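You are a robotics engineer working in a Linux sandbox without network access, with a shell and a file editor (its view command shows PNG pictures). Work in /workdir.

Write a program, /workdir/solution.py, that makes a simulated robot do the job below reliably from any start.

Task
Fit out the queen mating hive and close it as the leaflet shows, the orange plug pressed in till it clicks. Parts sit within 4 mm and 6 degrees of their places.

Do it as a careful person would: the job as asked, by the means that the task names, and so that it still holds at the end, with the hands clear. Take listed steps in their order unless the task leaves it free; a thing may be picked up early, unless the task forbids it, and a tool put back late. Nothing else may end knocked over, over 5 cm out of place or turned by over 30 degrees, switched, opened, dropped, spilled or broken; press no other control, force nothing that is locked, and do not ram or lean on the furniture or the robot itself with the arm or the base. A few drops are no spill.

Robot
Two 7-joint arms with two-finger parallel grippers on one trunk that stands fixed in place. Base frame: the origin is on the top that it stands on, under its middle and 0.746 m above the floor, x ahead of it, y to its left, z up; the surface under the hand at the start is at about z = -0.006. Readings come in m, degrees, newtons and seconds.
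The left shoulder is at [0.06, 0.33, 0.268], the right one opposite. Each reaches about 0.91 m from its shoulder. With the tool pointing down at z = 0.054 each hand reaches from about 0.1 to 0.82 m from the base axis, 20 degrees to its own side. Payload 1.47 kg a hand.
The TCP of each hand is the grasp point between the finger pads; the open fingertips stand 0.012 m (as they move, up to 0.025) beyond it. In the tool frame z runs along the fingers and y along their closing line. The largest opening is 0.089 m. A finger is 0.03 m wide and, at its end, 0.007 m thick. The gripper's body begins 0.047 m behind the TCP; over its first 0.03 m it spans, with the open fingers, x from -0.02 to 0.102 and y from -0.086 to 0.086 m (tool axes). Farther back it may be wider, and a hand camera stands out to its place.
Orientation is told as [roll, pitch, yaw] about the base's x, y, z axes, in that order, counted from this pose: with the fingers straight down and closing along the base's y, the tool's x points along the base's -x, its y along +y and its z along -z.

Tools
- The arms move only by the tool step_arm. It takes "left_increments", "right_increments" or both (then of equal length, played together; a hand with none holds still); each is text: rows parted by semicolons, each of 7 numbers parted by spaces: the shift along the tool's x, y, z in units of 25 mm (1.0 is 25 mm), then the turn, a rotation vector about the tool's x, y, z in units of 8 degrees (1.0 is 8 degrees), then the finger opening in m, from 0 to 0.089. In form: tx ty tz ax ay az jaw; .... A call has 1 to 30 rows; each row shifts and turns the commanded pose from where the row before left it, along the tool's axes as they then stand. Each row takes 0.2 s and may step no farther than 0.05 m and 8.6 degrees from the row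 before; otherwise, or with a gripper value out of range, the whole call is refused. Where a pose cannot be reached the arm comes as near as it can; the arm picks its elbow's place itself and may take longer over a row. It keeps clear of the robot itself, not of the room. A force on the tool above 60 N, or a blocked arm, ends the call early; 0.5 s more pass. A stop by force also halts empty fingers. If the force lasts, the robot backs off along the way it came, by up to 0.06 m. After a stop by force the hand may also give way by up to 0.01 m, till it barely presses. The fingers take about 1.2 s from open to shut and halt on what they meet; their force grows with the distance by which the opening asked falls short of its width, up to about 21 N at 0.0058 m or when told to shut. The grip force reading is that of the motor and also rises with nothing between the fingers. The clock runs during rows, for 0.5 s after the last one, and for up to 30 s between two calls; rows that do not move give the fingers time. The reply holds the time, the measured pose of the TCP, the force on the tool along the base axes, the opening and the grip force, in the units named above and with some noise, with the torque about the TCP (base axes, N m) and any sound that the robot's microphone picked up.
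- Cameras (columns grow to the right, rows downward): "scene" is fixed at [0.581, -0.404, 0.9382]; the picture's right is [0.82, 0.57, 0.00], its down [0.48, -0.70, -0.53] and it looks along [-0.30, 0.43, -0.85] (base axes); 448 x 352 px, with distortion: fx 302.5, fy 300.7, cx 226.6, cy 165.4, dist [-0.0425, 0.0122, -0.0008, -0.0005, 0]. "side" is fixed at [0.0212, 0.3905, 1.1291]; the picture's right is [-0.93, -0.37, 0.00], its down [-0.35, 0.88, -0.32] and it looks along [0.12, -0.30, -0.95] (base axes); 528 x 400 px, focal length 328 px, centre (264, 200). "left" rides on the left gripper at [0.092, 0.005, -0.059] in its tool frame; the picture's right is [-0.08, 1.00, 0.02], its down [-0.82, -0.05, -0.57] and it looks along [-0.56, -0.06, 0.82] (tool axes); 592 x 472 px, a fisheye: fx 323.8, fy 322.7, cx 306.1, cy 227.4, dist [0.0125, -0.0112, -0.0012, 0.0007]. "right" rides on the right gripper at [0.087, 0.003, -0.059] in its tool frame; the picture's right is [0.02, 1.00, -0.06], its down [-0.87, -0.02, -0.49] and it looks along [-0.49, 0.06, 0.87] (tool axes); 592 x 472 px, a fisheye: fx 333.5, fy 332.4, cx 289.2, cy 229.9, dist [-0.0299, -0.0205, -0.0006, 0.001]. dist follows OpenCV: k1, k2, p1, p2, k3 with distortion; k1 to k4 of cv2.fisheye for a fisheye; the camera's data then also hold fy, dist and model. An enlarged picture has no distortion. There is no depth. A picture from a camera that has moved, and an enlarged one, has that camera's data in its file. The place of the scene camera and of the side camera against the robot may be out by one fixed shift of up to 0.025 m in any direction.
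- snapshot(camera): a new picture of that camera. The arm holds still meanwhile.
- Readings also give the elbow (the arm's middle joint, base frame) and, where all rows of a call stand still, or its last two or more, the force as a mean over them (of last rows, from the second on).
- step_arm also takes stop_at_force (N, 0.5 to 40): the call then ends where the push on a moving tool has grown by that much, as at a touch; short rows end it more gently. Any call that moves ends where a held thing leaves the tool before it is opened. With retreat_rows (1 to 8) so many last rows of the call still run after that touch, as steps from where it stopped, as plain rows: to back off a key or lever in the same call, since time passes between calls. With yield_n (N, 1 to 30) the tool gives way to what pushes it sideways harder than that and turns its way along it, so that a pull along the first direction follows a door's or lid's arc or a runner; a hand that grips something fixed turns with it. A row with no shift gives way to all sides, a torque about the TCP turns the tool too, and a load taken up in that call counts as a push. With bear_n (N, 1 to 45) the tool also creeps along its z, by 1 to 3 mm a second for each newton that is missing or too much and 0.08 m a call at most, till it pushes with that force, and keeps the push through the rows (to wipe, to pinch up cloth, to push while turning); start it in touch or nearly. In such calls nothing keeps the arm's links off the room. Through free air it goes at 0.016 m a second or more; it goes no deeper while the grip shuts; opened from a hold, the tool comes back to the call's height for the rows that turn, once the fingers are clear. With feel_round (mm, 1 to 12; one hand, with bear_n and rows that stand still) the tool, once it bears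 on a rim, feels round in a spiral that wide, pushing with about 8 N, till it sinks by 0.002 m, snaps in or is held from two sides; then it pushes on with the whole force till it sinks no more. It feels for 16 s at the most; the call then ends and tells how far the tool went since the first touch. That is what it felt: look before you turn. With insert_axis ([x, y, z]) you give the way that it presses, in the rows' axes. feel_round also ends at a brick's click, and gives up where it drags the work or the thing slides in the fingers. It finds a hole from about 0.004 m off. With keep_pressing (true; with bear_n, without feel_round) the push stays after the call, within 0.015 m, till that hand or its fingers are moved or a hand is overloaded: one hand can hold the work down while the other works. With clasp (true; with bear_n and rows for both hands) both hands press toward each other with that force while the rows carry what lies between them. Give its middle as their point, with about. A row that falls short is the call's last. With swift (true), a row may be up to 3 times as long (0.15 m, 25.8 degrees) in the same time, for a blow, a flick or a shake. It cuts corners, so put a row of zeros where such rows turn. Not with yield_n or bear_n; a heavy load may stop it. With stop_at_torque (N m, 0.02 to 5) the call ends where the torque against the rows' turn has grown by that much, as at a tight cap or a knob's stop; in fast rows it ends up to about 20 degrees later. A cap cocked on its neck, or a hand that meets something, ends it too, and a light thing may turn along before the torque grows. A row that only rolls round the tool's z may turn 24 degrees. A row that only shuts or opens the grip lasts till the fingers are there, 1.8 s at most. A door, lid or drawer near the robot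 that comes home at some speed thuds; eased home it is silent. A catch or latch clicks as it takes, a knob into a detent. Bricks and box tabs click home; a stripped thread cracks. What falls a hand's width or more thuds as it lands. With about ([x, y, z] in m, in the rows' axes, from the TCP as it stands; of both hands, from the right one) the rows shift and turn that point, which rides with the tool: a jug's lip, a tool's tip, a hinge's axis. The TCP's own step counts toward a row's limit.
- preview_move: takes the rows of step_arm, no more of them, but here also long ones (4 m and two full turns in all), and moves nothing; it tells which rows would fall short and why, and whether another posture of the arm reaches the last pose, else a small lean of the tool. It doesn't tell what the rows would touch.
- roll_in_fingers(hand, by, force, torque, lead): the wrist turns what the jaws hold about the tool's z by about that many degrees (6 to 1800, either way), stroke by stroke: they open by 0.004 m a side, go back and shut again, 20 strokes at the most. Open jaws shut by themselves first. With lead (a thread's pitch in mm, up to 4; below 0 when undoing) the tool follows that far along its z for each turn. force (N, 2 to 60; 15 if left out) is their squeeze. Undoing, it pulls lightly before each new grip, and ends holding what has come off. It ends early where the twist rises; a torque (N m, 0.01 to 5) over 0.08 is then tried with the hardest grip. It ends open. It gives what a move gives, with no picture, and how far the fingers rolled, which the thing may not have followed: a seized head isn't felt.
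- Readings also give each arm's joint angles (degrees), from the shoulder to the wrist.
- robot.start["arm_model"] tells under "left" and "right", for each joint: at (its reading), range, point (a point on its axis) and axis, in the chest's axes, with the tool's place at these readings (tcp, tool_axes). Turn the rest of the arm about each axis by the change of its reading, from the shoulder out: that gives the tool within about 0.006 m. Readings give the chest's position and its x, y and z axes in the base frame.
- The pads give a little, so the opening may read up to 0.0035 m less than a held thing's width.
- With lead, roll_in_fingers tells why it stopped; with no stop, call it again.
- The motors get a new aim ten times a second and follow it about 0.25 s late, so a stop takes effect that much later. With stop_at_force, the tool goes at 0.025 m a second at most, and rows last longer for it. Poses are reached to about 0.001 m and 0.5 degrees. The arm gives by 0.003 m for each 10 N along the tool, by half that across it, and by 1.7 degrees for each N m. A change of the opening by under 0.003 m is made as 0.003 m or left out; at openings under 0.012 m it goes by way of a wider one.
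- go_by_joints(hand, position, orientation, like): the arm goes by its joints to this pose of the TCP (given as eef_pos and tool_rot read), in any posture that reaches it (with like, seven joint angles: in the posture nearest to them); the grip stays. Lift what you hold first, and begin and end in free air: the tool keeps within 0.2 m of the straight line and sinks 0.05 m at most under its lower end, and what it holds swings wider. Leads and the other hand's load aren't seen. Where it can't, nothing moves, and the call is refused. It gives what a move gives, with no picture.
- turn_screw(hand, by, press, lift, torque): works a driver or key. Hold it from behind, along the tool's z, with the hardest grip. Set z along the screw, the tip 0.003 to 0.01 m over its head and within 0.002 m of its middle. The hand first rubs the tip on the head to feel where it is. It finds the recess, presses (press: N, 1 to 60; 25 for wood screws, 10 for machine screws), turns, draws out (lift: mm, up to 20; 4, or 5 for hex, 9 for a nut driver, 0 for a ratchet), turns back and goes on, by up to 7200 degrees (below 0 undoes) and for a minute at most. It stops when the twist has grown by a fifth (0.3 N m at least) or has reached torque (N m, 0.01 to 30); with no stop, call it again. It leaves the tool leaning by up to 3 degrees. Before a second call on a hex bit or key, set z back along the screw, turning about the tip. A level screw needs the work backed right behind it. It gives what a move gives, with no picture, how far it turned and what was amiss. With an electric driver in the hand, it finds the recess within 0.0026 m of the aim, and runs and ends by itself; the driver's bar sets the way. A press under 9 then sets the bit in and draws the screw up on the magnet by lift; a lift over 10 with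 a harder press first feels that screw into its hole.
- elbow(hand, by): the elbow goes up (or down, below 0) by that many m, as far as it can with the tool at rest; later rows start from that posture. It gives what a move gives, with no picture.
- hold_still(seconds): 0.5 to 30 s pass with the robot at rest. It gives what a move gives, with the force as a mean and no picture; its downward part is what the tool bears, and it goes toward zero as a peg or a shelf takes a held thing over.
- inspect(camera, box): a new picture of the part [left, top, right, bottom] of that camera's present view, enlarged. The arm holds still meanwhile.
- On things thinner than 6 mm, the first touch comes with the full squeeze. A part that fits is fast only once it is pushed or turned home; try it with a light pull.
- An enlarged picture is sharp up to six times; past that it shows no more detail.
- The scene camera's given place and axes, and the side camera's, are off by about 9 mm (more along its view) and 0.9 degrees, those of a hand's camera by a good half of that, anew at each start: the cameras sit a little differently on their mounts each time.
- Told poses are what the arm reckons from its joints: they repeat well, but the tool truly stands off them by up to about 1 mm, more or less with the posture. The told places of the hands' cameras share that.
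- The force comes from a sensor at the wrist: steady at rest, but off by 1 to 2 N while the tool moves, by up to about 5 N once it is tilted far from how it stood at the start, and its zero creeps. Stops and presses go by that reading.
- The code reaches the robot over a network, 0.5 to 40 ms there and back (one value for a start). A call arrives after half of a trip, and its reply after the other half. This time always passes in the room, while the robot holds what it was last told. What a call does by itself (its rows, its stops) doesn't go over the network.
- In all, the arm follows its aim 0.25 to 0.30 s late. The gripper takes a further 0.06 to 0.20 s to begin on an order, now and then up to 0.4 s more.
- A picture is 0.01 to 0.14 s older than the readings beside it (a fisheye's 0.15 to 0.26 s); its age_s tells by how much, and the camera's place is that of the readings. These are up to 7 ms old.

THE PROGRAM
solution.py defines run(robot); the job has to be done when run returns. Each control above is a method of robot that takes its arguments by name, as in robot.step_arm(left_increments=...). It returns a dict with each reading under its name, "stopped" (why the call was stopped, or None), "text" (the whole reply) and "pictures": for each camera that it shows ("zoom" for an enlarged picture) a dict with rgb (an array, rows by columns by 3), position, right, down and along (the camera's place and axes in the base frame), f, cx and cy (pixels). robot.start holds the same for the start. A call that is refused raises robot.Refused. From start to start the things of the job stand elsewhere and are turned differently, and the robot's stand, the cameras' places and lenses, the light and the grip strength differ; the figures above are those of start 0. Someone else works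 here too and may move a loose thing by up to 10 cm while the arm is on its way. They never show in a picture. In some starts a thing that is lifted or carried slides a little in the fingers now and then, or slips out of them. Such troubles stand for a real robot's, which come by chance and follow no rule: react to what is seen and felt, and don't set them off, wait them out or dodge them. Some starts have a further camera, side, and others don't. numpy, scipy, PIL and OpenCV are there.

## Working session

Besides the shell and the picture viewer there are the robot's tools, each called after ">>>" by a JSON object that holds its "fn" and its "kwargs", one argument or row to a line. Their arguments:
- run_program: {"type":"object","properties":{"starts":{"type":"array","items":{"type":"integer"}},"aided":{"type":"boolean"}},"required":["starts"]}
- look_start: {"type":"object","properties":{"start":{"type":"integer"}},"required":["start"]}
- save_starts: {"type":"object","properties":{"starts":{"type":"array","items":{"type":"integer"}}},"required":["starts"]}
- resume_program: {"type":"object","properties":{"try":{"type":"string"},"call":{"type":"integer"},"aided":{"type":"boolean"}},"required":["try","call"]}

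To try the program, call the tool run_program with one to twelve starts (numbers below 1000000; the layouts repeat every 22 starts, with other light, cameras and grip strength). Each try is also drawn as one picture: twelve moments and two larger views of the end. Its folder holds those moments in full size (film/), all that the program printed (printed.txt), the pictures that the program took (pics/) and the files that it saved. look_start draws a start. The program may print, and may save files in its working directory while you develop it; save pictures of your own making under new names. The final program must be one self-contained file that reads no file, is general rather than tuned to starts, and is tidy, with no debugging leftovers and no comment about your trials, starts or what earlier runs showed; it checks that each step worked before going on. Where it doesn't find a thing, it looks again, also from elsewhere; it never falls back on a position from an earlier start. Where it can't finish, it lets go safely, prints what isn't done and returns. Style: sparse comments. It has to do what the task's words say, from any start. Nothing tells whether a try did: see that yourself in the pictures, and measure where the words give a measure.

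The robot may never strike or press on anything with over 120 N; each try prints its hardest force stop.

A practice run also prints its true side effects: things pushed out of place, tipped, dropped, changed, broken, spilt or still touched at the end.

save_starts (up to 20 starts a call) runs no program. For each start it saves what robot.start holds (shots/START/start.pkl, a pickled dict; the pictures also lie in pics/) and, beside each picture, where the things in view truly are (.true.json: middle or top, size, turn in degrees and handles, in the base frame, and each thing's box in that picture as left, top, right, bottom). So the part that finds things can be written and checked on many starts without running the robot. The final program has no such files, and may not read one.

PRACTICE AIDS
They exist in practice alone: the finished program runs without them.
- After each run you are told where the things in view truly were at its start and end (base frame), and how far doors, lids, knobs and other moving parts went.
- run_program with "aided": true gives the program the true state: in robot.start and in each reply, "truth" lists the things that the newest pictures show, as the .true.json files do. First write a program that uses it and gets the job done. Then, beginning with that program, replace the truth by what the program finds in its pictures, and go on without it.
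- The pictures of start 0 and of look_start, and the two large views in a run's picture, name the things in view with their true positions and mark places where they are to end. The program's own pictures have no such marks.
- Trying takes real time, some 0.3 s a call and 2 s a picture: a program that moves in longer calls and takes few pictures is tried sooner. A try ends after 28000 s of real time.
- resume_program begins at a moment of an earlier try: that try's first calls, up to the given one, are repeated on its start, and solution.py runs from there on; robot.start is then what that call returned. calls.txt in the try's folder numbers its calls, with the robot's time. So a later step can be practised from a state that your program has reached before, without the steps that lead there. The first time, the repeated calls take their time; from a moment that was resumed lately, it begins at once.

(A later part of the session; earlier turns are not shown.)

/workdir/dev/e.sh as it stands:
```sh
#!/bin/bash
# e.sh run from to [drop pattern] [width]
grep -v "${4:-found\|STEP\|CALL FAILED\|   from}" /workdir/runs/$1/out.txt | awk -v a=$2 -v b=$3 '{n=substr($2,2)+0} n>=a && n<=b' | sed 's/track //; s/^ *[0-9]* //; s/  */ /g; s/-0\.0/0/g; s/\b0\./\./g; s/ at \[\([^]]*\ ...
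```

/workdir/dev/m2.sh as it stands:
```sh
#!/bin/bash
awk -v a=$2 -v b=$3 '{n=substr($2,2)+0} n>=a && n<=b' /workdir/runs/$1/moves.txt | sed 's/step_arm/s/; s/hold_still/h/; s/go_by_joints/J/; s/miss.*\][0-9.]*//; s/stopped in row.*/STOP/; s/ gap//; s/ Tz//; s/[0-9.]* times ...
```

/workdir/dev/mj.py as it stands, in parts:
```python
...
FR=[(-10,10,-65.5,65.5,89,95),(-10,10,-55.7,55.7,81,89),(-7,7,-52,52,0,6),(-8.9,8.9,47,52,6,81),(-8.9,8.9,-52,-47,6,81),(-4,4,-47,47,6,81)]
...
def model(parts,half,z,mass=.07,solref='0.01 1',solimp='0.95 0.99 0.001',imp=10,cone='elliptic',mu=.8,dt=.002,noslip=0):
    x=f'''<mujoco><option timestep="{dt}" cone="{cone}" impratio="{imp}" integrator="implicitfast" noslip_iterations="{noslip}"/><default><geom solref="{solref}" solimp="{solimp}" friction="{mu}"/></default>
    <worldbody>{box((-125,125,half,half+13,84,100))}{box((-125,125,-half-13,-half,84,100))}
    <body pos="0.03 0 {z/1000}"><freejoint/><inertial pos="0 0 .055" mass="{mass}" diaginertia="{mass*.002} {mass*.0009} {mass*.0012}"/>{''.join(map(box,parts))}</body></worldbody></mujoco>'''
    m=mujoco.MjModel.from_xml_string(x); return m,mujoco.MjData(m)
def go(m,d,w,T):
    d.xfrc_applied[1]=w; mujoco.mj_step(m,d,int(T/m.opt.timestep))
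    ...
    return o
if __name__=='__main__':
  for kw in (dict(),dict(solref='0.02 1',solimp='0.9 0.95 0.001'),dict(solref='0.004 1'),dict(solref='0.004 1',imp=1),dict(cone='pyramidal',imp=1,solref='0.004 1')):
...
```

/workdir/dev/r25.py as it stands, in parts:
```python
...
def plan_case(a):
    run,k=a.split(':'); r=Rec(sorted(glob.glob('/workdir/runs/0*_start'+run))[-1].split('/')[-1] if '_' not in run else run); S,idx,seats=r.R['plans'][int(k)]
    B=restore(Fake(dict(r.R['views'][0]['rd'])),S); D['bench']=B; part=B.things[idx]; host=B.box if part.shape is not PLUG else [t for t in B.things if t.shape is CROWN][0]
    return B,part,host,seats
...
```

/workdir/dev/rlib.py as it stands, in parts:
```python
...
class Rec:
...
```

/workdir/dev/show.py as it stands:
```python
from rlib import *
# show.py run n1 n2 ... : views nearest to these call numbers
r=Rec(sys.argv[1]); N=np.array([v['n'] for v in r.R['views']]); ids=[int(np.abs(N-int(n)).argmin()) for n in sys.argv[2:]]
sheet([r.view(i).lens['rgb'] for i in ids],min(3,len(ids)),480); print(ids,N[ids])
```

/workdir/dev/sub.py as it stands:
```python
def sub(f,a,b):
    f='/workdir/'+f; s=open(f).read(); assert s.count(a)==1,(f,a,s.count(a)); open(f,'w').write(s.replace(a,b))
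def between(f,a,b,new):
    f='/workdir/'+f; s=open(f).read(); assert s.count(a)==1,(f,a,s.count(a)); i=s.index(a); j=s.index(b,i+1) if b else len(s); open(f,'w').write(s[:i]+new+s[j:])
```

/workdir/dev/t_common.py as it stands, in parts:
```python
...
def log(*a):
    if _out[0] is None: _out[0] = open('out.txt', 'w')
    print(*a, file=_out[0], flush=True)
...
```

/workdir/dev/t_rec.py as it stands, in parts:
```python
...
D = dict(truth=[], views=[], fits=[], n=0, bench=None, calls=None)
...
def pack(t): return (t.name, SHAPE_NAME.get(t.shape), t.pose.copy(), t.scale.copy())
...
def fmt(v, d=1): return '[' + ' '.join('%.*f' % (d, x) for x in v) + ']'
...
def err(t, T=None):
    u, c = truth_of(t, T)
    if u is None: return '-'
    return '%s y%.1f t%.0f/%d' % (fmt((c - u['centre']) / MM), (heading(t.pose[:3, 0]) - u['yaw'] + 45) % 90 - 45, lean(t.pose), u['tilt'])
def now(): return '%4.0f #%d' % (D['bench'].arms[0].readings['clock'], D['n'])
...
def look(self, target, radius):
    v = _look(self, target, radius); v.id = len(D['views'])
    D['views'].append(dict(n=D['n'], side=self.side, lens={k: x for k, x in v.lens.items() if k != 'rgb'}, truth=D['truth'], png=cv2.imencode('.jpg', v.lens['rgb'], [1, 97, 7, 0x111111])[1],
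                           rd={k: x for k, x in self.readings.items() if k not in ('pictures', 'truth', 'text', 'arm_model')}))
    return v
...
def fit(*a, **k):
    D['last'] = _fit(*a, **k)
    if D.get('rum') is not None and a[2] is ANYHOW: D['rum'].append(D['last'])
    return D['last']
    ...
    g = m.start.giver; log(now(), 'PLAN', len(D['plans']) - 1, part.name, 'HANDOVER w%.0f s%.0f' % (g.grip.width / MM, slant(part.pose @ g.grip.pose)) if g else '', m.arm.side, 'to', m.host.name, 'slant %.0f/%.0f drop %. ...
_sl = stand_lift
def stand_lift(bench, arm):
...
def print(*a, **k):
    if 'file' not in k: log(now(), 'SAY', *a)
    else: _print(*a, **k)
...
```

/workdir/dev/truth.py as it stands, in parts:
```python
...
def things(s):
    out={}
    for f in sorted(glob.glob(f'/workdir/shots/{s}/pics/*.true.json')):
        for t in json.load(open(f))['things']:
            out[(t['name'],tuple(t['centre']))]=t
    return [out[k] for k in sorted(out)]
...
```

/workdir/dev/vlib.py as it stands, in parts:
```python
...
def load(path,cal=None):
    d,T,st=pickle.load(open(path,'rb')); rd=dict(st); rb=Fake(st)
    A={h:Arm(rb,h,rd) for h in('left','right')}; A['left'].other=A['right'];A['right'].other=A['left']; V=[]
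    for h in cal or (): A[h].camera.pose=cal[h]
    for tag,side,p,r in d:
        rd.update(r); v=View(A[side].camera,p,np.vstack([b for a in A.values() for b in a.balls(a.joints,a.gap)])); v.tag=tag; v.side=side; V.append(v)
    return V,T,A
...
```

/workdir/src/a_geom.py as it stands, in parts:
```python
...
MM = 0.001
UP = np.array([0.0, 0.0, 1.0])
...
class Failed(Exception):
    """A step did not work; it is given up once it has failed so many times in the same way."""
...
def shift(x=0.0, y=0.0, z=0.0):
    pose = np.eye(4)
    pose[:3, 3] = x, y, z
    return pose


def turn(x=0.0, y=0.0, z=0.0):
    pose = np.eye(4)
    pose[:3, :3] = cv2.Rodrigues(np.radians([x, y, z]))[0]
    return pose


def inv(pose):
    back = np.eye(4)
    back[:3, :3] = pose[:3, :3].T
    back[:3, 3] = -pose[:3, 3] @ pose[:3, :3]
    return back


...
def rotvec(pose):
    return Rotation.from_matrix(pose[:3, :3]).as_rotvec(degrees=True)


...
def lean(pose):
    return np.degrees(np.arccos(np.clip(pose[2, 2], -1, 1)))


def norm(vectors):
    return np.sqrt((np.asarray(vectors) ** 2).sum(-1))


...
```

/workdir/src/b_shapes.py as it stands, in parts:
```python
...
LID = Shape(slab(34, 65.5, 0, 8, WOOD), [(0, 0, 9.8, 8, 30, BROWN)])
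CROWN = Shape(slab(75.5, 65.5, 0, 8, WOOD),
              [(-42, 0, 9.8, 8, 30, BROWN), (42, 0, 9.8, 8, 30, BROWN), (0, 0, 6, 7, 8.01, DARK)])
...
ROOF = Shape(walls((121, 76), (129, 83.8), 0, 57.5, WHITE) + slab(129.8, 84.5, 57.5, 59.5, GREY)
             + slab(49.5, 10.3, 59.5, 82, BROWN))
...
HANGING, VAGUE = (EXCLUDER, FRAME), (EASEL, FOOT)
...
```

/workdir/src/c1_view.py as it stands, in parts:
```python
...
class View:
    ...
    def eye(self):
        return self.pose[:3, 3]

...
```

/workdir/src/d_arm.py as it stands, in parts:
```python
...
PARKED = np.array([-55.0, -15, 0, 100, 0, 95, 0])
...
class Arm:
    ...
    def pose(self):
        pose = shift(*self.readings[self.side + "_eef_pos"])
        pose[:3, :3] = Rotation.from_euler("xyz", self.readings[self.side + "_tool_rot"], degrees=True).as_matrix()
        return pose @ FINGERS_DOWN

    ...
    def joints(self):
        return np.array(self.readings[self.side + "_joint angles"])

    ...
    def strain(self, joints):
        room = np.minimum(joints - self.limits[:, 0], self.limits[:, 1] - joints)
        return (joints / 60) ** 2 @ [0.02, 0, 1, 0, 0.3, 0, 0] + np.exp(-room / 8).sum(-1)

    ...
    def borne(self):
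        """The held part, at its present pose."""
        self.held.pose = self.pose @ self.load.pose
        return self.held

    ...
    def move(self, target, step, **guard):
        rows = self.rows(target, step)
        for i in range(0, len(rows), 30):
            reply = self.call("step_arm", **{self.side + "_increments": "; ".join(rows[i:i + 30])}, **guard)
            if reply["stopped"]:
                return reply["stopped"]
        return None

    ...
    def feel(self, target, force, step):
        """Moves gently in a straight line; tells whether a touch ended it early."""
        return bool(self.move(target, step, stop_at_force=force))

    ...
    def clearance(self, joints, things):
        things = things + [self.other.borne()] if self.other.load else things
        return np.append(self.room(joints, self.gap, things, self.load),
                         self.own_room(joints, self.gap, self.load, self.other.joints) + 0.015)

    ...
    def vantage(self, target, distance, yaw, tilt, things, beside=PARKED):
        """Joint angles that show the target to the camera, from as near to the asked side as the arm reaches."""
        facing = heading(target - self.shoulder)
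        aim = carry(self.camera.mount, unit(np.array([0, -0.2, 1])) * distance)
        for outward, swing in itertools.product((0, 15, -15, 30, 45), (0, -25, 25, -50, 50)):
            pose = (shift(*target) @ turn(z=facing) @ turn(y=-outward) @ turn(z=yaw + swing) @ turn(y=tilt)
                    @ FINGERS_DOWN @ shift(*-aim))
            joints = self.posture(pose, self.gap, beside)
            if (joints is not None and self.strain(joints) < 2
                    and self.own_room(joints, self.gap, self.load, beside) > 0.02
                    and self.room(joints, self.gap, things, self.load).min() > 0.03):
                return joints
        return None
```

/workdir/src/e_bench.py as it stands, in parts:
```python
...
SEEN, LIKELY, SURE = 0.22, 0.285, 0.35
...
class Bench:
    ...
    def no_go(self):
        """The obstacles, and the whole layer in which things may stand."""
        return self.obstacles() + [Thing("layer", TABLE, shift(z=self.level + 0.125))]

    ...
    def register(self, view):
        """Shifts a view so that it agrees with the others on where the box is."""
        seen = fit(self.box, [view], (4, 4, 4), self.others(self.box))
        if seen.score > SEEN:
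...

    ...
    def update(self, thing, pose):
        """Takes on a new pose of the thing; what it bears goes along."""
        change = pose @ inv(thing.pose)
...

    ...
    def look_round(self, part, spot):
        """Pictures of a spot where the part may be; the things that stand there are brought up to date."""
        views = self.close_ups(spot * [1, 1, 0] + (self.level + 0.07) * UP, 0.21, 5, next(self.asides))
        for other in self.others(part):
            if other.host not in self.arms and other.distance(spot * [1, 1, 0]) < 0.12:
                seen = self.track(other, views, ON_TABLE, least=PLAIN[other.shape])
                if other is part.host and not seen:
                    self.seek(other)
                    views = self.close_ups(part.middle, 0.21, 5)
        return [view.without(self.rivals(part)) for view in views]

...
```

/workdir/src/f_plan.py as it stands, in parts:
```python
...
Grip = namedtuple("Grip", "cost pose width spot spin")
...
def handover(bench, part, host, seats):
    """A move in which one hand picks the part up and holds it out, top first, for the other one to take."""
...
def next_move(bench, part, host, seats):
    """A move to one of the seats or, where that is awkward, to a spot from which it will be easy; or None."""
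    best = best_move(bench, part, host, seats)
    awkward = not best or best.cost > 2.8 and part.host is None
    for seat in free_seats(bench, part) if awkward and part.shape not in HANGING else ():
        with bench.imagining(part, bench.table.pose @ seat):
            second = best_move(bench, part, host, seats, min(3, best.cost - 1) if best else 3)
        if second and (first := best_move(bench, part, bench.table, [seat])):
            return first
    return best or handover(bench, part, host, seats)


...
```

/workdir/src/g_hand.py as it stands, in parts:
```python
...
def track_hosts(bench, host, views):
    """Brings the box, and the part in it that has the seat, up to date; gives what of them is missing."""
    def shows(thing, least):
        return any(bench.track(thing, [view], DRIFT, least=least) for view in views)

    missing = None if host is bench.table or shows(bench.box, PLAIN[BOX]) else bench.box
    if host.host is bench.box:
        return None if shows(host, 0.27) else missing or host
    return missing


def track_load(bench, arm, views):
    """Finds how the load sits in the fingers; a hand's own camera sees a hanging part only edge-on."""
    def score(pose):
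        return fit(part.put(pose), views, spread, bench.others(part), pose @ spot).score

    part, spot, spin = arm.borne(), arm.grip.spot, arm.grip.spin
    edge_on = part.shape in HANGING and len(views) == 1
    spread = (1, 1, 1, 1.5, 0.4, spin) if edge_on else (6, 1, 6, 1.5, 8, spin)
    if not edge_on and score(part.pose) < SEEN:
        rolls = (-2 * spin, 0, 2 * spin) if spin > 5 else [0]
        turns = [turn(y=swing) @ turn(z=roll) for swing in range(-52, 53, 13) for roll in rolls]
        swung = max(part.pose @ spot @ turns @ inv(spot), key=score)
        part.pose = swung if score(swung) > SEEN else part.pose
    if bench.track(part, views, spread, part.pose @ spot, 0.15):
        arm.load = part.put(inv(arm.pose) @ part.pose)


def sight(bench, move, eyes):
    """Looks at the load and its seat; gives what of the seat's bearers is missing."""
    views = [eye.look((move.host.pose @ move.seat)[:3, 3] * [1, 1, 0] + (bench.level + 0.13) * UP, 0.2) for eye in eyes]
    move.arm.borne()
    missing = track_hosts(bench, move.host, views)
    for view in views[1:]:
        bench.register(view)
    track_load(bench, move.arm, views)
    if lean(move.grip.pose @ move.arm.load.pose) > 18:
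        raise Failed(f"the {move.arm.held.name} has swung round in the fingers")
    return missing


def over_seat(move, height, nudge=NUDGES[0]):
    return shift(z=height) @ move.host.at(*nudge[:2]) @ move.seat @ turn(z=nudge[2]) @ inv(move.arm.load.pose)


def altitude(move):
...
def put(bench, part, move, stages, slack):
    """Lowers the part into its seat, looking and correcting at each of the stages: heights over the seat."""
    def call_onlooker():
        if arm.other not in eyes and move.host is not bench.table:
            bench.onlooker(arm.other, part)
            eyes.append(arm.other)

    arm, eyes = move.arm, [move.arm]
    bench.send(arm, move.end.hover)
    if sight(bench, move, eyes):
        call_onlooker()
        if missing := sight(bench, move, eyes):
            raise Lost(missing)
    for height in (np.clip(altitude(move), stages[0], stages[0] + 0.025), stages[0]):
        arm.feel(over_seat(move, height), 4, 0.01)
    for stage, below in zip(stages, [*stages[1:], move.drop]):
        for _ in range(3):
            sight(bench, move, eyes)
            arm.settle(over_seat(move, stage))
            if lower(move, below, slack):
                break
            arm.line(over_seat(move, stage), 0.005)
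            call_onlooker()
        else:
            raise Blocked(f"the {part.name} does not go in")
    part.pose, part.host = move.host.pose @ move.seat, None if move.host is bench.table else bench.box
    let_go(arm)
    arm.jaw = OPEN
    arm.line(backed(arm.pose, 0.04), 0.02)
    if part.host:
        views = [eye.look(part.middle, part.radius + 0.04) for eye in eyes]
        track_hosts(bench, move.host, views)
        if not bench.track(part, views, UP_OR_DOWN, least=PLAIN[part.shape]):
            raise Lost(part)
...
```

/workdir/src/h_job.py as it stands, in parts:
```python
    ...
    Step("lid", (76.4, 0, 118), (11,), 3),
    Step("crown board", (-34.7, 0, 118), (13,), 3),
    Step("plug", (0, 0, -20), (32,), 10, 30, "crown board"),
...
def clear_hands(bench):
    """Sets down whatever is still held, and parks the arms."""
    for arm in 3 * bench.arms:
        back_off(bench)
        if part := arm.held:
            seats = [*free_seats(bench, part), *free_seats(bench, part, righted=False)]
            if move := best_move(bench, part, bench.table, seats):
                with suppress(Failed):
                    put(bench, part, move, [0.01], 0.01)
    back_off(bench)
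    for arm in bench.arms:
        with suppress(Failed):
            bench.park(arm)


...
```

```bash
cd /workdir && dev/e.sh 033_start204 160 244 | cut -c1-70 | sed 's/ err -//' | grep -v " box "; dev/e.sh 033_start204 1060 1218 "found\|feeder\|float\|frame\| box " | cut -c1-80 | sed 's/ err -//';  dev/e.sh 033_start204 1425 1830 "found\|feeder\|float\|frame\|excluder\|CALL\|   from" | cut -c1-80 | sed 's/ err -//'
```

```text
#162 14 feeder .64 d [.0 .0 0] [.0 0 0] 
#162 15 float held .48 d [-.5 .0 .4] [-.1 0 .4] 
#169 17 feeder .66 d [-.5 0 0] [0 0 .0] 
#169 18 float .41 d [.6 .4 0] [.2 -.2 0] 
#169 PLAN 2 float right to feeder slant 15/15 drop 0 cost .5 
#172 19 float .47 d [-.3 .3 .0] [.0 0 -1.5] 
#175 20 float .56 d [.3 -.3 0] [.0 0 -.2] 
#187 22 feeder .42 d [.5 -2.2 0] [.0 .0 -.1] 
#187 23 float held .29 d [.0 -.2 1.5] [-.1 .2 .3] 
#191 25 feeder .29 d [3.3 -2.5 0] [.0 .0 -.1] 
#191 26 float held .32 d [-.4 -.2 .9] [-.1 -.1 -.2] 
#200 28 feeder .33 d [-.1 0 .0] [.0 0 -.1] 
#200 29 float held .39 d [-.3 .0 -.1] [.0 .1 .0] 
#209 31 feeder .32 d [.1 .0 .0] [0 0 0] 
#209 32 float held .45 d [.1 -.2 -.1] [-.1 .0 .1] 
#214 SAY float: the float does not go in
#227 34 feeder .67 d [-1.7 4.9 -.2] [.0 -1.3 .2] 
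#227 35 float .38 d [-3.0 -.1 1.0] [.1 1.0 -.1] 
#227 PLAN 3 float right to feeder slant 0/15 drop 0 cost .2 
#232 37 feeder .62 d [-.6 -.1 .0] [0 0 .2] 
#232 38 float held .22 d [-.5 .0 1.0] [.0 .1 .3] 
#236 40 feeder .60 d [0 .0 .0] [0 0 -.4] 
#236 41 float held .30 d [.1 .1 .0] [.1 .1 -.9] 
#244 43 feeder .58 d [.3 .2 .0] [0 0 .3] 
#244 44 float .41 d [2.0 -.5 1.2] [-1.5 -.3 .2] 
#1141 lift 11.3 score .54 view 64 -
#1146 59 excluder .22 d [.1 .5 -3.8] [-.3 .4 1.5] NOT SEEN
#1146 SAY excluder: the excluder is not where it was
#1163 61 stand .54 d [2.5 10.1 .0] [.0 0 -.4] 
#1163 RUMMAGE excluder True views 66-70 top .44 - at [391 -342 116] 31s
#1166 64 excluder .62 d [.1 -.6 -.7] [-.5 -.1 .5] 
#1169 65 excluder .58 d [-.3 0 .1] [-.2 -.2 -.1] 
#1185 66 stand .57 d [.1 .1 0] [.0 0 0] 
#1185 lift .6 score .57 view 73 -
#1196 68 excluder held .32 d [-.2 .6 .0] [.9 0 .0] 
#1200 70 excluder held .54 d [-.2 -.2 .0] [-.1 .0 -.1] 
#1209 72 excluder held .48 d [-.1 -.2 .0] [0 0 .1] 
#1218 74 excluder .57 d [.1 .3 -.2] [-.4 -.8 .1] 
#1435 121 box .41 d [-.1 -.1 .0] [.0 0 -.1] 
#1435 122 lid held .35 d [-.5 -.2 .8] [-.1 -.1 -.1] 
#1439 123 box .40 d [.3 -.3 .0] [.0 .0 .0] 
#1439 124 lid held .38 d [.3 -.2 -.1] [-.1 -.1 -.1] 
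#1445 125 box .54 d [.2 .2 .0] [.0 .0 .0] 
#1445 126 lid .45 d [-1.2 -.1 -.2] [.1 -.2 -1.4] 
#1445 STEP 9 crown board
#1445 PLAN 12 crown board right to box slant 0/0 drop 0 cost .1 
#1451 127 crown board .45 d [-.5 -1.3 0] [0 .0 0] 
#1454 128 crown board .03 d [-.8 1.4 0] [0 0 .9] NOT SEEN
#1454 SAY crown board: the crown board is not where it was
#1478 129 roof .54 d [-.8 .2 0] [0 0 0] 
#1478 130 plug .38 d [-.3 -.7 0] [.0 0 .0] 
#1478 RUMMAGE crown board True views 113-117 top .59 - at [306 368 9] 30s
#1478 PLAN 13 crown board left to box slant 15/15 drop 0 cost .3 
#1483 131 crown board .43 d [-.2 -.7 0] [0 .0 0] 
#1486 132 crown board .42 d [-.9 -.3 .0] [0 .0 0] 
#1497 133 box .49 d [.2 .2 .0] [.0 0 .0] 
#1497 134 crown board held .44 d [-.6 -.3 1.4] [0 0 .1] 
#1501 135 box .43 d [-.2 0 .0] [.0 0 0] 
#1501 136 crown board held .47 d [-.1 .1 -.2] [.1 .1 0] 
#1524 137 box .50 d [.2 .0 .0] [.0 0 .0] 
#1524 138 crown board held .48 d [.0 -.2 -.8] [-1.1 .5 .2] 
#1549 139 box .45 d [-.4 -.4 .0] [.0 0 0] 
#1549 140 crown board held .50 d [-.3 .3 0] [-.3 .2 .1] 
#1569 SAY crown board: the crown board does not go in
#1585 141 box .00 d [.0 .0 .0] [.0 .0 .0] NOT SEEN
#1585 150 lid .00 d [.0 .0 .0] [.0 .0 .0] NOT SEEN
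#1585 PLAN 14 crown board left to box slant 8/16 drop 0 cost .3 
#1587 SAY crown board: the right arm has no clear way
#1588 PLAN 15 crown board left to box slant 17/16 drop 0 cost .3 
#1600 151 box .47 d [.1 .2 0] [0 0 .0] 
#1600 152 crown board held .42 d [.1 -.1 -.5] [-.7 0 .2] 
#1604 153 box .42 d [1.5 .2 0] [0 .0 -.1] 
#1604 154 crown board held .53 d [-.1 .0 -.5] [.2 -.1 .1] 
#1619 155 box .52 d [-1.4 .2 .0] [0 0 .0] 
#1619 156 crown board .45 d [2.1 .5 4.5] [.2 -3.1 .6] 
#1619 PLAN 16 crown board right to box slant 3/0 drop 0 cost .0 
#1625 157 crown board .47 d [-.3 -.6 -.2] [-.2 .1 .0] 
#1628 158 crown board .39 d [-.5 .3 0] [0 .0 .0] 
#1640 159 box .50 d [-.5 -.2 0] [.0 .0 .0] 
#1640 160 crown board held .40 d [.4 .0 .3] [-.1 .1 .2] 
#1644 161 box .43 d [.5 -.1 .0] [.0 0 0] 
#1644 162 crown board held .43 d [.0 .4 0] [.1 0 0] 
#1668 163 box .49 d [-.8 1.1 0] [.0 .0 -.3] 
#1668 164 crown board held .44 d [-.3 .1 -1.0] [.6 -.1 -.6] 
#1693 165 box .40 d [-.1 .1 .0] [.0 0 0] 
#1693 166 crown board held .45 d [-.7 -.1 -.4] [.6 1.4 -.4] 
#1712 SAY crown board: the crown board does not go in
#1725 167 box .60 d [.5 .4 0] [.0 0 -.1] 
#1725 176 lid .60 d [-7.0 -.6 .1] [-.1 -.1 1.4] 
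#1725 STEP 8 lid
#1725 PLAN 17 lid left to box slant 0/0 drop 0 cost .0 
#1728 177 lid .49 d [-.1 -.5 .1] [.1 .1 .0] 
#1731 178 lid .49 d [.0 .2 .0] [0 -.2 .0] 
#1743 179 box .40 d [-.5 -.2 .0] [.0 0 -.1] 
#1743 180 lid held .35 d [.2 .2 .1] [.2 .3 .0] 
#1747 181 box .36 d [.4 0 .0] [.0 .0 .0] 
#1747 182 lid held .38 d [.4 0 .3] [-.2 0 -.1] 
#1756 183 box .51 d [.2 .2 .0] [0 0 .1] 
#1756 184 lid .45 d [.4 .1 -.1] [.1 -.1 0] 
#1756 PLAN 18 crown board right to box slant 0/2 drop 0 cost .0 
#1762 185 box .49 d [-.6 -.1 .0] [.0 .0 0] 
#1762 186 crown board held .40 d [.4 0 -.6] [1.0 -.5 0] 
#1766 187 box .41 d [.3 .2 .0] [0 0 0] 
#1766 188 crown board held .44 d [-.3 .1 -.1] [.2 .0 .1] 
#1775 189 box .68 d [-.5 .0 .0] [.0 0 .0] 
#1775 190 crown board .47 d [.2 .1 -.1] [.0 .2 .1] 
#1775 STEP 10 plug
#1775 PLAN 19 plug left to crown board slant 62/30 drop 3 cost 3.0 
#1781 SAY plug: the left arm has no clear way
#1783 PLAN 20 plug left to crown board slant 62/30 drop 3 cost 3.0 
#1787 SAY plug: the left arm has no clear way
#1789 PLAN 21 plug left to table slant 30/30 drop 0 cost 2.0 
#1792 191 plug .33 d [1.2 .4 .0] [0 .0 .3] 
#1795 192 plug .65 d [-2.4 -.3 .0] [.0 0 -.2] 
#1805 193 plug held .64 d [-.9 -.2 .6] [.1 .9 .0] 
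#1809 194 plug held .69 d [-.6 .3 .3] [-.1 .1 .0] 
#1815 PLAN 22 plug right to crown board slant 60/30 drop 3 cost 2.0 
#1820 195 plug .54 d [.3 -1.8 .0] [.0 0 -.1] 
#1823 196 plug .63 d [.1 .3 .0] [0 .0 .0] 
```

```bash
cd /workdir && dev/e.sh 033_start219 1112 1250 "found\|feeder\|float\|frame\|excluder\|   from\| box \." | cut -c1-100 | sed 's/ err -//'; python3 dev/show.py 033_start219 1134 1138 1150 1165 1180 1200; dev/m2.sh 033_start204 1569 1590 110
```

```text
#1114 103 box .63 d [.1 -.3 0] [.0 0 .0] 
#1114 104 lid .47 d [.9 .3 -.3] [-.1 .2 .0] 
#1114 STEP 9 crown board
#1114 PLAN 10 crown board left to box slant 15/15 drop 0 cost .7 
#1119 105 crown board .54 d [-.1 -.8 0] [0 0 -.1] 
#1122 106 crown board .44 d [-.7 .5 0] [.0 0 0] 
#1134 107 box .52 d [.3 .1 0] [.0 .0 .0] 
#1134 108 crown board held .07 d [4.0 .1 4.6] [-.2 -.8 2.2] NOT SEEN
#1138 109 box .49 d [.1 -.2 0] [.0 .0 0] 
#1138 110 crown board held .30 d [1.4 .1 -6.9] [.3 6.0 -1.4] 
#1138 SAY crown board: the crown board has swung round in the fingers
#1140 PLAN 11 crown board HANDOVER w20 s15 right to box slant 49/30 drop 0 cost 4.9 
#1144 111 crown board held .45 d [-1.1 .1 -.5] [2.3 -1.6 3.0] 
#1147 112 crown board held .55 d [-.3 .4 .5] [0 -.1 .0] 
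#1165 113 box .51 d [.3 .4 0] [0 0 0] 
#1165 114 crown board held .38 d [.7 -.1 -3.8] [2.9 1.3 1.5] 
#1165 SAY crown board: the crown board has swung round in the fingers
#1167 PLAN 12 crown board HANDOVER w20 s30 left to box slant 42/15 drop 0 cost 3.1 
#1172 115 crown board held .53 d [.6 -2.3 -.1] [.9 .4 .6] 
#1175 116 crown board held .43 d [.2 0 .4] [-.1 -.1 0] 
#1185 CALL FAILED the crown board slipped out of the fingers stopped in row 8 (left hand): the held 
#1185 SAY crown board: the crown board slipped out of the fingers
#1208 117 box .56 d [-.4 -.4 .0] [.0 .0 -.1] 
#1208 RUMMAGE crown board True views 100-104 top .53 - at [110 -89 20] 32s
#1208 PLAN 13 crown board left to box slant 10/0 drop 0 cost .1 
#1211 126 crown board .58 d [-.3 .3 0] [.0 0 -.1] 
#1214 127 crown board .42 d [.1 -.4 0] [0 .0 0] 
#1226 128 box .47 d [.1 -.1 0] [.0 .0 .1] 
#1226 129 crown board held .36 d [.1 .1 -.1] [0 .1 .1] 
#1230 130 box .31 d [-1.0 -.2 .0] [.0 .0 .0] NOT SEEN
#1230 131 crown board held .40 d [.1 .2 -.2] [.1 .0 -.1] 
#1236 132 box .64 d [-.1 -.1 0] [.0 0 0] 
#1236 133 crown board .56 d [.4 -1.0 -.4] [.4 -.1 .0] 
#1236 STEP 10 plug
#1236 PLAN 14 plug right to table slant 15/15 drop 0 cost .7 
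#1242 134 plug .58 d [-.4 -.1 .0] [.0 .0 .1] 
#1245 135 plug .60 d [.1 .0 0] [0 0 .0] 
[93, 94, 96, 97, 99, 102] [1134 1138 1147 1165 1175 1197]
4963 #1569 l s [363 -125 173.6] [0.4 -2.2 -0.1] 21.2 0.12 
4964 #1570 r s [-119 -202 608.1] [-1.5 -0.4 0.5] 59.8 -0.05 
4966 #1571 l s [363 -125 204.8] [0.3 -2.0 -0.4] 21.2 0.11 
4969 #1572 l J [540 324 333.2] [0.8 -1.8 0.1] 21.2 0.07 
4971 #1573 l J [282 645 424.1] [0.6 -2.3 -0.1] 21.2 0.11 
4974 #1574 r J [-129 -229 599.1] [-2.1 -0.5 0.4] 59.8 -0.04 
4976 #1575 l J [291 611 423.0] [1.0 -2.4 -0.2] 21.2 0.06 
4978 #1576 r J [-139 -257 591.6] [-1.6 -0.7 0.8] 59.8 0.00 
4980 #1577 l J [296 580 423.3] [0.6 -2.2 0.1] 21.2 0.03 
4981 #1578 l J [280 646 424.9] [0.7 -2.4 0.2] 21.2 0.11 
4983 #1579 r J [-148 -285 585.5] [-2.2 -0.7 0.5] 59.8 0.00 
4985 #1580 l J [291 610 422.9] [1.4 -2.4 0.1] 21.2 0.07 
4987 #1581 r J [-156 -315 580.0] [-1.7 -0.6 0.6] 59.8 -0.01 
4989 #1582 l J [295 580 424.4] [0.7 -2.1 -0.2] 21.2 0.03 
4990 #1583 l J [280 645 424.9] [0.4 -2.4 0.1] 21.2 0.11 
4992 #1584 r J [-161 -345 574.7] [-1.3 -0.6 0.7] 59.8 -0.01 
4994 #1585 l J [291 610 422.4] [0.5 -2.1 -0.3] 21.2 0.07 
4995 #1586 r J [-167 -377 568.2] [-1.8 -0.7 0.7] 59.8 -0.01 
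4997 #1587 l J [296 579 423.5] [1.1 -2.1 0.2] 21.2 0.04 
4998 #1588 r s [-167 -377 568.1] [-1.6 -0.4 0.8] 59.8 -0.03 
4999 #1589 l J [281 646 425.1] [0.9 -2.4 0.1] 21.2 0.12 
5000 #1590 r J [-172 -410 559.7] [-1.5 -0.4 1.0] 59.8 -0.03 
```

View /workdir/view/a.jpg

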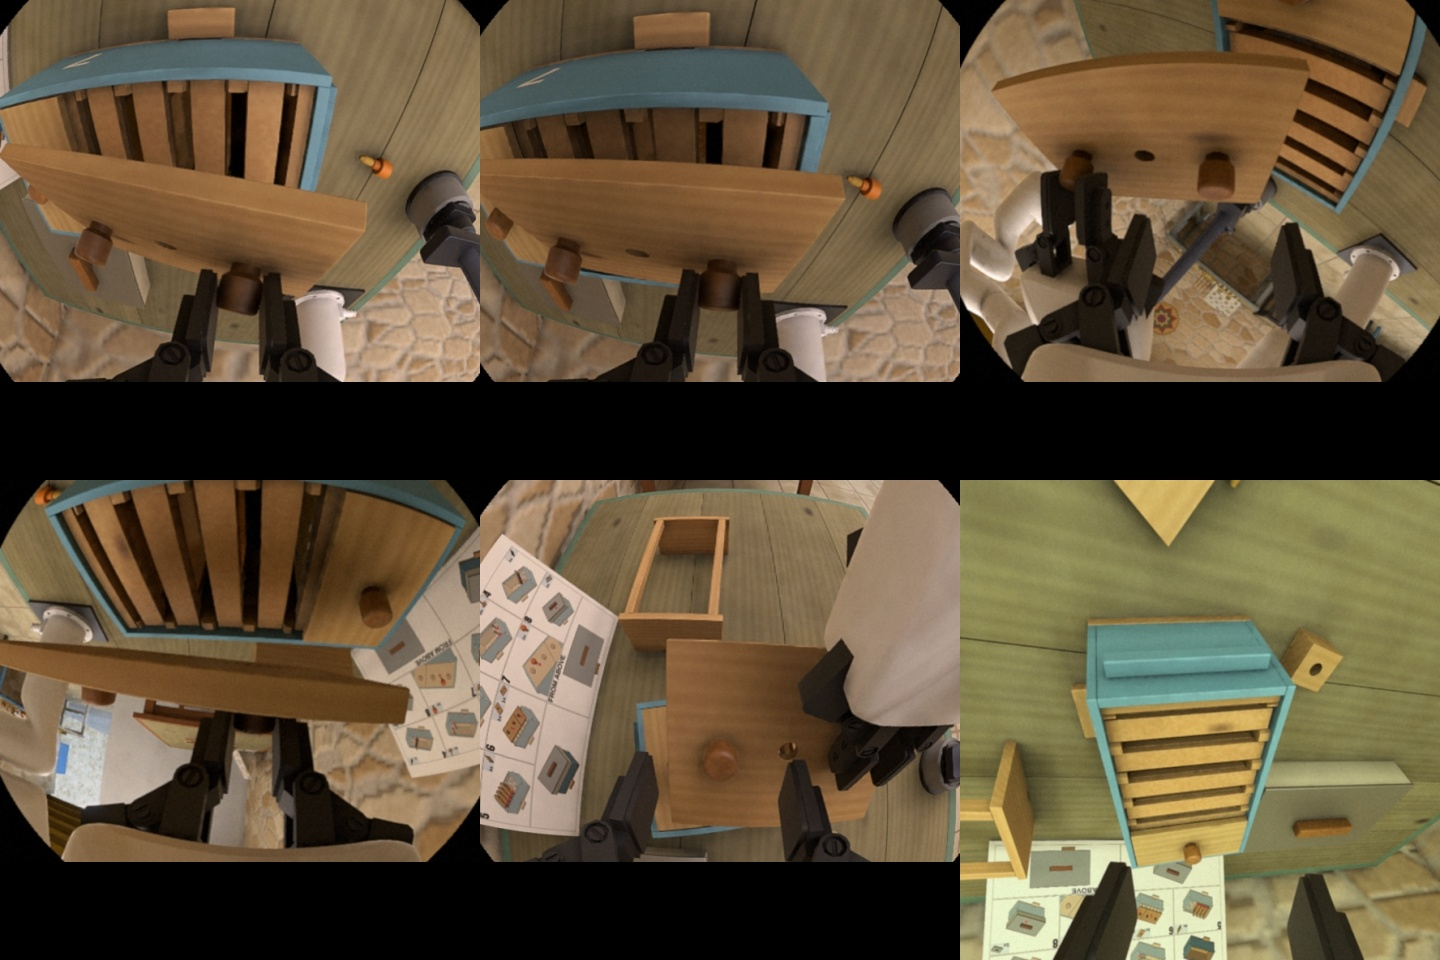

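```bash
cd /workdir/dev && ./e.sh 033_start204 1500 1600 "track\|found" | head -20; cat > r45.py <<'EOF'
from r25 import *
B,part,host,seats=plan_case('033_start204:14'); r=Rec('033_start204')
d=[v for v in r.R['views'] if v['n']==1549][0]; B.arms[0].readings.update(d['rd']); L,R=B.arms
print(R.joints, R.pose[:3,3]); B.arms[0].readings['left_joint angles']=PARKED; B.things.remove(part)
T=B.no_go(); goal=np.append(PARKED[:6],R.joints[6]); names=[t.name for t in T]+['own']
for dr in (0,0),(1,0):
    route=[R.joints,*map(R.drawn_in,itertools.compress((R.joints,goal),dr)),goal]; print([fmt(j,0) for j in route])
    print(' '.join('%s%.0f'%(names[(c:=R.clearance(j,T)).argmin()][:2],c.min()/MM) for a,b in zip(route,route[1:]) for j in np.linspace(a,b,4+int(np.abs(b-a).max()/5))))
EOF
python3 r45.py; cd ..; grep -h " [lr] go_by_joints \[-" runs/03[1-3]*/moves.txt | awk '{print $5,$6,$7}' | tr -d '[]' | awk '$1<-60' | wc -l
```

```text
#1569 SAY crown board: the crown board does not go in
#1585 PLAN 14 crown board left to box slant 8/16 drop 0 cost .3 
#1587 SAY crown board: the right arm has no clear way
#1588 PLAN 15 crown board left to box slant 17/16 drop 0 cost .3 
[ 54.3 -29.4  59.2  55.1  -8.5 145.2 -89.2] [-0.12 -0.2   0.61]
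['[54 -29 59 55 -8 145 -89]', '[-55 -15 0 100 0 95 -89]']
ar55 ar55 ar55 ow52 ow45 ow20 ow29 ar55 ar55 ar55 ar55 ar55 ar55 ar55 ar55 ar55 ar55 ar55 ar55 ar55 ar55 ar55 ar55 ar55 ar55
['[54 -29 59 55 -8 145 -89]', '[145 -22 0 105 0 97 -89]', '[-55 -15 0 100 0 95 -89]']
ar55 ar55 ar55 ar55 ar55 ar55 ar55 ar55 ar55 ar55 ar55 ar55 ar55 ar55 ar55 ar55 ar55 ar55 ar55 ar55 ar55 ar55 ar55 ar55 ar55 ow35 ow7 ow-18 ow-34 ow-39 ow-17 ow-14 ow-27 ow-7 ow22 ow51 ar55 ar55 ar55 ar55 ar55 ar55 ar55 ar55 ar55 ar55 ar55 ar55 ar55 ar55 ar55 ar55 ar55 ar55 ar55 ar55 ar55 ar55 ar55 ar55 ar55 ar55 ar55 ar55 ar55
12
```

```bash
cd /workdir/dev && cat > /tmp/ed.py <<'EOF'
from sub import *
sub('src/d_arm.py','''            if (joints is not None and self.strain(joints) < 2
''','''            if (joints is not None and self.strain(joints) < 2 and pose[0, 3] > -0.06
''')
sub('src/e_bench.py','''                if other is part.host and not seen:''','''                if other is part.host and part.shape is not ROOF and not seen:''')
sub('src/g_hand.py','''None if shows(host, 0.27) else''','''None if shows(host, SURE) or shows(host, 0.27) else''')
between('src/g_hand.py','def track_load(','def over_seat(','''def track_load(bench, arm, views):
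    """Finds how the load sits in the fingers; a hand's own camera sees a hanging part only edge-on."""
    def fitted(slip):
        pose = part.pose @ spot @ slip @ inv(spot)
        return fit(part.put(pose), views, spread, bench.others(part), part.pose @ spot)

    part, spot, spin = arm.borne(), arm.grip.spot, arm.grip.spin
    edge_on = part.shape in HANGING and len(views) == 1
    spread = (1, 1, 1, 1.5, 0.4, spin) if edge_on else (7, 1, 7, 1.5, 8, spin)
    seen = fitted(shift())
    if seen.score < (LIKELY if len(views) == 1 else SURE) and not edge_on:
        slides = [turn(z=2 * i * spin) if spin > 5 else shift(x=0.013 * i) for i in range(-2, 3)]
        slips = [turn(y=swing) @ shift(z=-0.005) @ slide for swing in range(-52, 53, 13) for slide in slides]
        seen = max(seen, *map(fitted, slips), key=lambda guess: guess.score - 0.05 * (guess is not seen))
    if seen.score > 0.18:
        part.pose, arm.load = seen.pose, part.put(inv(arm.pose) @ seen.pose)
    part.score = seen.score


def sight(bench, move, eyes):
    """Looks at the load and its seat; gives what of the seat's bearers is missing."""
    views = [eye.look((move.host.pose @ move.seat)[:3, 3] * [1, 1, 0] + (bench.level + 0.13) * UP, 0.2) for eye in eyes]
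    move.arm.borne()
    missing = track_hosts(bench, move.host, views)
    for view in views[1:]:
        bench.register(view)
    track_load(bench, move.arm, views)
    slip = move.grip.pose @ move.arm.load.pose
    if lean(slip) > 18 or norm(((slip - shift()) @ move.grip.spot)[:3, 3]) > 0.018:
        raise Failed(f"the {move.arm.held.name} has shifted in the fingers")
    return missing


''')
sub('src/g_hand.py','''    if sight(bench, move, eyes):
        call_onlooker()''','''    if sight(bench, move, eyes) or part.score < LIKELY:
        call_onlooker()''')
sub('src/g_hand.py','''    part.pose, part.host = move.host.pose @ move.seat, None''','''    if part.shape is LID and move.host is bench.box:
        # Against the end of the rim, the lid leaves the most room for the crown board.
        arm.feel(over_seat(move, altitude(move) + 0.001, (1.6, 0, 0)), 3, 0.001)
    part.pose, part.host = move.host.pose @ move.seat, None''')
sub('src/h_job.py','(-34.7, 0, 118)','(-34.4, 0, 118)')
sub('src/h_job.py','put(bench, part, move, [0.01], 0.01)','put(bench, part, move, [0.04], 0.04)')
sub('src/f_plan.py','''    return best or handover(bench, part, host, seats)
''','''    if best or part.shape in (LID, CROWN, ROOF) and part.host in bench.arms:
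        return best
    return handover(bench, part, host, seats)
''')
sub('dev/t_rec.py','''_sl = stand_lift''','''_tl = track_load
def track_load(bench, arm, views):
    t = arm.borne(); before = t.put(t.pose); f = t.pose @ arm.grip.spot; t0 = time.process_time()
    D['fits'].append((pack(t), [v.id for v in views], (1, 1, 1, 1, 1, arm.grip.spin), [pack(o) for o in bench.others(t)], f, True)); _tl(bench, arm, views)
    log(now(), '  track', len(D['fits']) - 1, t.name, 'held', '%.2f' % t.score, 'd', fmt((t.middle - before.middle) @ f[:3, :3] / MM), fmt(rotvec(t.pose @ inv(before.pose)) @ f[:3, :3]), 'v%d %.0fs' % (len(views), time.process_time() - t0), 'err', err(t))
_sl = stand_lift''')
EOF
PYTHONPATH=. python3 /tmp/ed.py; cd ..; ./build.sh t_common t_rec; cd dev; cat > r46.py <<'EOF'
from rlib import *
import types,re
def case(r,k):
    part,views,spread,others,frame=r.case(k); p0=part.put(part.pose)
    arm=types.SimpleNamespace(borne=lambda:part,grip=Grip(0,None,0,inv(part.pose)@frame,spread[5]),pose=views[0].tool,load=None); B=types.SimpleNamespace(others=lambda t:others)
    s0=fit(part,views,spread,others,frame).score; t0=time.process_time(); solution._tl(B,arm,views)
    print(r.path[-3:],k,part.name,len(views),'%.2f>%.2f'%(s0,part.score),fmt((inv(frame)@part.pose@inv(p0.pose)@frame)[:3,3]/MM,0),fmt(rotvec(part.pose@inv(p0.pose))@frame[:3,:3],0),err(part,views[0].truth),'%.0fs'%(time.process_time()-t0),flush=True)
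if __name__=='__main__':
  for a in sys.argv[1:]:
    run,ks=a.split(':'); r=Rec(run)
    for k in ks.split(','): case(r,int(k))
EOF
timeout 550 python3 r46.py 033_start212:49,51,61,63 033_start209:48,50 033_start219:108,110,114 031_start194:173 033_start204:23,38 033_start206:145; cat mj.py | head -50
```

```text
212 49 excluder 2 0.14>0.51 [24 -0 4] [0 -30 -0] - 3s
212 51 excluder 2 0.14>0.54 [22 0 15] [-0 -39 0] - 3s
212 61 excluder 2 0.09>0.53 [20 0 17] [-0 -51 0] - 3s
212 63 excluder 2 0.12>0.52 [20 0 17] [-0 -51 -0] - 3s
209 48 excluder 2 0.31>0.51 [11 0 -7] [0 6 0] - 4s
209 50 excluder 2 0.26>0.54 [9 0 -5] [-1 3 -0] - 4s
219 108 crown board 1 0.07>0.18 [0 0 0] [0 0 0] - 3s
219 110 crown board 1 0.31>0.34 [3 0 -7] [0 6 -1] - 0s
219 114 crown board 1 0.38>0.38 [-0 0 -2] [3 1 2] - 0s
194 173 crown board 1 0.12>0.13 [0 0 0] [0 0 0] [-13.0 -4.7 34.3] y5.9 t0/38 2s
204 23 float 1 0.29>0.28 [-0 -0 2] [-0 0 0] - 2s
204 38 float 1 0.22>0.23 [-1 -0 0] [-0 -1 0] - 1s
206 145 roof 2 0.26>0.26 [-0 -0 -0] [0 0 -0] - 6s
import mujoco, numpy as np
from scipy.spatial.transform import Rotation as Rot
np.set_printoptions(suppress=True,precision=2,linewidth=160)
def box(b,s=1): b=np.array(b,float)*s/1000; return '<geom type="box" pos="%f %f %f" size="%f %f %f"/>'%(*(b[0::2]+b[1::2])/2,*(b[1::2]-b[0::2])/2)
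FR=[(-10,10,-65.5,65.5,89,95),(-10,10,-55.7,55.7,81,89),(-7,7,-52,52,0,6),(-8.9,8.9,47,52,6,81),(-8.9,8.9,-52,-47,6,81),(-4,4,-47,47,6,81)]
EX=[(-5,5,-65.5,65.5,95,101),(-5,5,-56,56,87,95),(-2,2,-56,56,0,87)]
def model(parts,half,z,mass=.07,solref='0.01 1',solimp='0.95 0.99 0.001',imp=10,cone='elliptic',mu=.8,dt=.002,noslip=0):
    x=f'''<mujoco><option timestep="{dt}" cone="{cone}" impratio="{imp}" integrator="implicitfast" noslip_iterations="{noslip}"/><default><geom solref="{solref}" solimp="{solimp}" friction="{mu}"/></default>
    <worldbody>{box((-125,125,half,half+13,84,100))}{box((-125,125,-half-13,-half,84,100))}
    <body pos="0.03 0 {z/1000}"><freejoint/><inertial pos="0 0 .055" mass="{mass}" diaginertia="{mass*.002} {mass*.0009} {mass*.0012}"/>{''.join(map(box,parts))}</body></worldbody></mujoco>'''
    m=mujoco.MjModel.from_xml_string(x); return m,mujoco.MjData(m)
def go(m,d,w,T):
    d.xfrc_applied[1]=w; mujoco.mj_step(m,d,int(T/m.opt.timestep))
def ang(d): return Rot.from_quat(d.qpos[[4,5,6,3]]).as_euler('xyz',degrees=True)
def cons(m,d):
    f=np.zeros(6); o=[]
    for i,c in enumerate(d.contact): mujoco.mj_contactForce(m,d,i,f); o.append('g%d-%d %s d%.2f n%s N%.0f'%(c.geom1,c.geom2,c.pos*1000,c.dist*1000,c.frame[:3],f[0]))
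    return o
if __name__=='__main__':
  for kw in (dict(),dict(solref='0.02 1',solimp='0.9 0.95 0.001'),dict(solref='0.004 1'),dict(solref='0.004 1',imp=1),dict(cone='pyramidal',imp=1,solref='0.004 1')):
    print(kw)
    m,d=model(EX,56-2,30,.05,**kw); go(m,d,0,1); z=d.qpos[2]; go(m,d,[0,0,10.5,0,0,0],5); print('  creep',(d.qpos[2]-z)*1000/50,len(d.contact),cons(m,d)[:1],ang(d))
    m,d=model(FR,52-1.55,19,**kw); go(m,d,0,1); r=[]
    for T in (1,2,4,6,8,10.5): go(m,d,[0,0,0,0,0,T],5); r.append(ang(d)[2])
    print('  twist',np.array(r))
```

```bash
cd /workdir/dev && cat > r47.py <<'EOF'
from rlib import *
for run,k in ('033_start219',108),('033_start219',110),('031_start194',173):
    r=Rec(run); part,views,spread,others,frame=r.case(k); spot=inv(part.pose)@frame; out=[]
    for sw,z,sag,roll in itertools.product(range(-52,53,13),(-3,-12),(-16,-8,0,8,16),(-20,0,20)):
        s=fit(part.put(frame@turn(y=sw)@shift(z=z*MM)@turn(x=sag)@turn(z=roll)@inv(spot)),views,(7,1,7,5,8,10),others,frame); out.append((s.score,s))
    for sc,s in sorted(out,key=lambda o:-o[0])[:3]: print(k,'%.2f'%sc,fmt((inv(frame)@s.pose@spot)[:3,3]/MM,0),fmt(rotvec(s.pose@inv(part.pose))@frame[:3,:3],0),err(s,views[0].truth))
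EOF
timeout 400 python3 r47.py; cat > mj6.py <<'EOF'
from mj import *
def run(p,amp,v,pull=10,mass=.03,show=False):
    m,d=model(FR,52-p,70,mass,solref='0.004 1'); 
    go(m,d,[0,0,pull,0,0,0],2); z=d.qpos[2]; go(m,d,[0,0,pull,0,0,0],2); vis=(d.qpos[2]-z)*1000/2/pull
    go(m,d,[0,0,pull,0,0,0],10/vis/pull); z0=d.qpos[2]*1000
    def top(): return d.qpos[:3]+Rot.from_quat(d.qpos[[4,5,6,3]]).apply([0,.03,.088])
    x0=top(); aim=0; cur=0; F=0
    for goal in (amp,-amp,0,0):
        for i in range(int((abs(goal-aim)/v+.4)/.002)):
            aim+=np.clip(goal-aim,-v*.002,v*.002); cur+=(aim-cur)*.002/.1
            f=np.array([3000*(x0[0]+cur/1000-top()[0]),3000*(x0[1]-top()[1]),np.clip(pull+2300*(x0[2]-top()[2]),-15,15)]); F=max(F,abs(f[0]))
            d.xfrc_applied[1]=[*f,*np.cross(top()-d.xipos[1],f)]; mujoco.mj_step(m,d)
    go(m,d,[0,0,pull,0,0,0],10)
    print('p',p,'amp',amp,'v',v,'visc %.3f stall %.1f -> %.1f Fmax %.0f'%(vis,z0,d.qpos[2]*1000,F),flush=True)
if __name__=='__main__':
  for p in (.15,.25,.35,.45):
    for amp,v in ((8,10),(8,25),(15,25),(15,50)): run(p,amp,v)
  run(1.4,8,10)
EOF
timeout 170 python3 mj6.py
```

```text
108 0.53 [-1 1 -3] [13 22 3] -
108 0.52 [-1 1 -3] [13 22 3] -
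108 0.39 [-1 1 -3] [13 22 3] -
110 0.57 [-0 -0 -4] [3 6 2] -
110 0.56 [-0 -0 -4] [3 6 2] -
110 0.56 [0 0 -4] [3 6 2] -
173 0.19 [1 -0 -9] [-4 -13 4] [-12.7 -6.6 21.6] y9.5 t14/38
173 0.18 [-1 -1 2] [-10 9 -3] [-11.7 -4.1 29.1] y4.1 t13/38
173 0.18 [1 -0 -10] [-16 -11 1] [-11.8 -4.0 12.7] y5.6 t19/38
p 0.15 amp 8 v 10 visc 0.041 stall 78.0 -> 80.7 Fmax 7
p 0.15 amp 8 v 25 visc 0.041 stall 78.0 -> 80.6 Fmax 9
p 0.15 amp 15 v 25 visc 0.041 stall 78.0 -> 81.3 Fmax 10
p 0.15 amp 15 v 50 visc 0.041 stall 78.0 -> 81.4 Fmax 11
p 0.25 amp 8 v 10 visc 0.038 stall 78.0 -> 78.0 Fmax 9
p 0.25 amp 8 v 25 visc 0.038 stall 78.0 -> 78.0 Fmax 12
p 0.25 amp 15 v 25 visc 0.038 stall 78.0 -> 78.5 Fmax 15
p 0.25 amp 15 v 50 visc 0.038 stall 78.0 -> 80.4 Fmax 17
p 0.35 amp 8 v 10 visc 0.034 stall 78.0 -> 78.0 Fmax 10
p 0.35 amp 8 v 25 visc 0.034 stall 78.0 -> 78.0 Fmax 15
p 0.35 amp 15 v 25 visc 0.034 stall 78.0 -> 78.0 Fmax 19
p 0.35 amp 15 v 50 visc 0.034 stall 78.0 -> 78.0 Fmax 20
p 0.45 amp 8 v 10 visc 0.028 stall 78.0 -> 78.0 Fmax 11
p 0.45 amp 8 v 25 visc 0.028 stall 78.0 -> 78.0 Fmax 17
p 0.45 amp 15 v 25 visc 0.028 stall 78.0 -> 78.0 Fmax 22
p 0.45 amp 15 v 50 visc 0.028 stall 78.0 -> 78.0 Fmax 25
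p 1.4 amp 8 v 10 visc 0.008 stall 78.0 -> 78.0 Fmax 20
```

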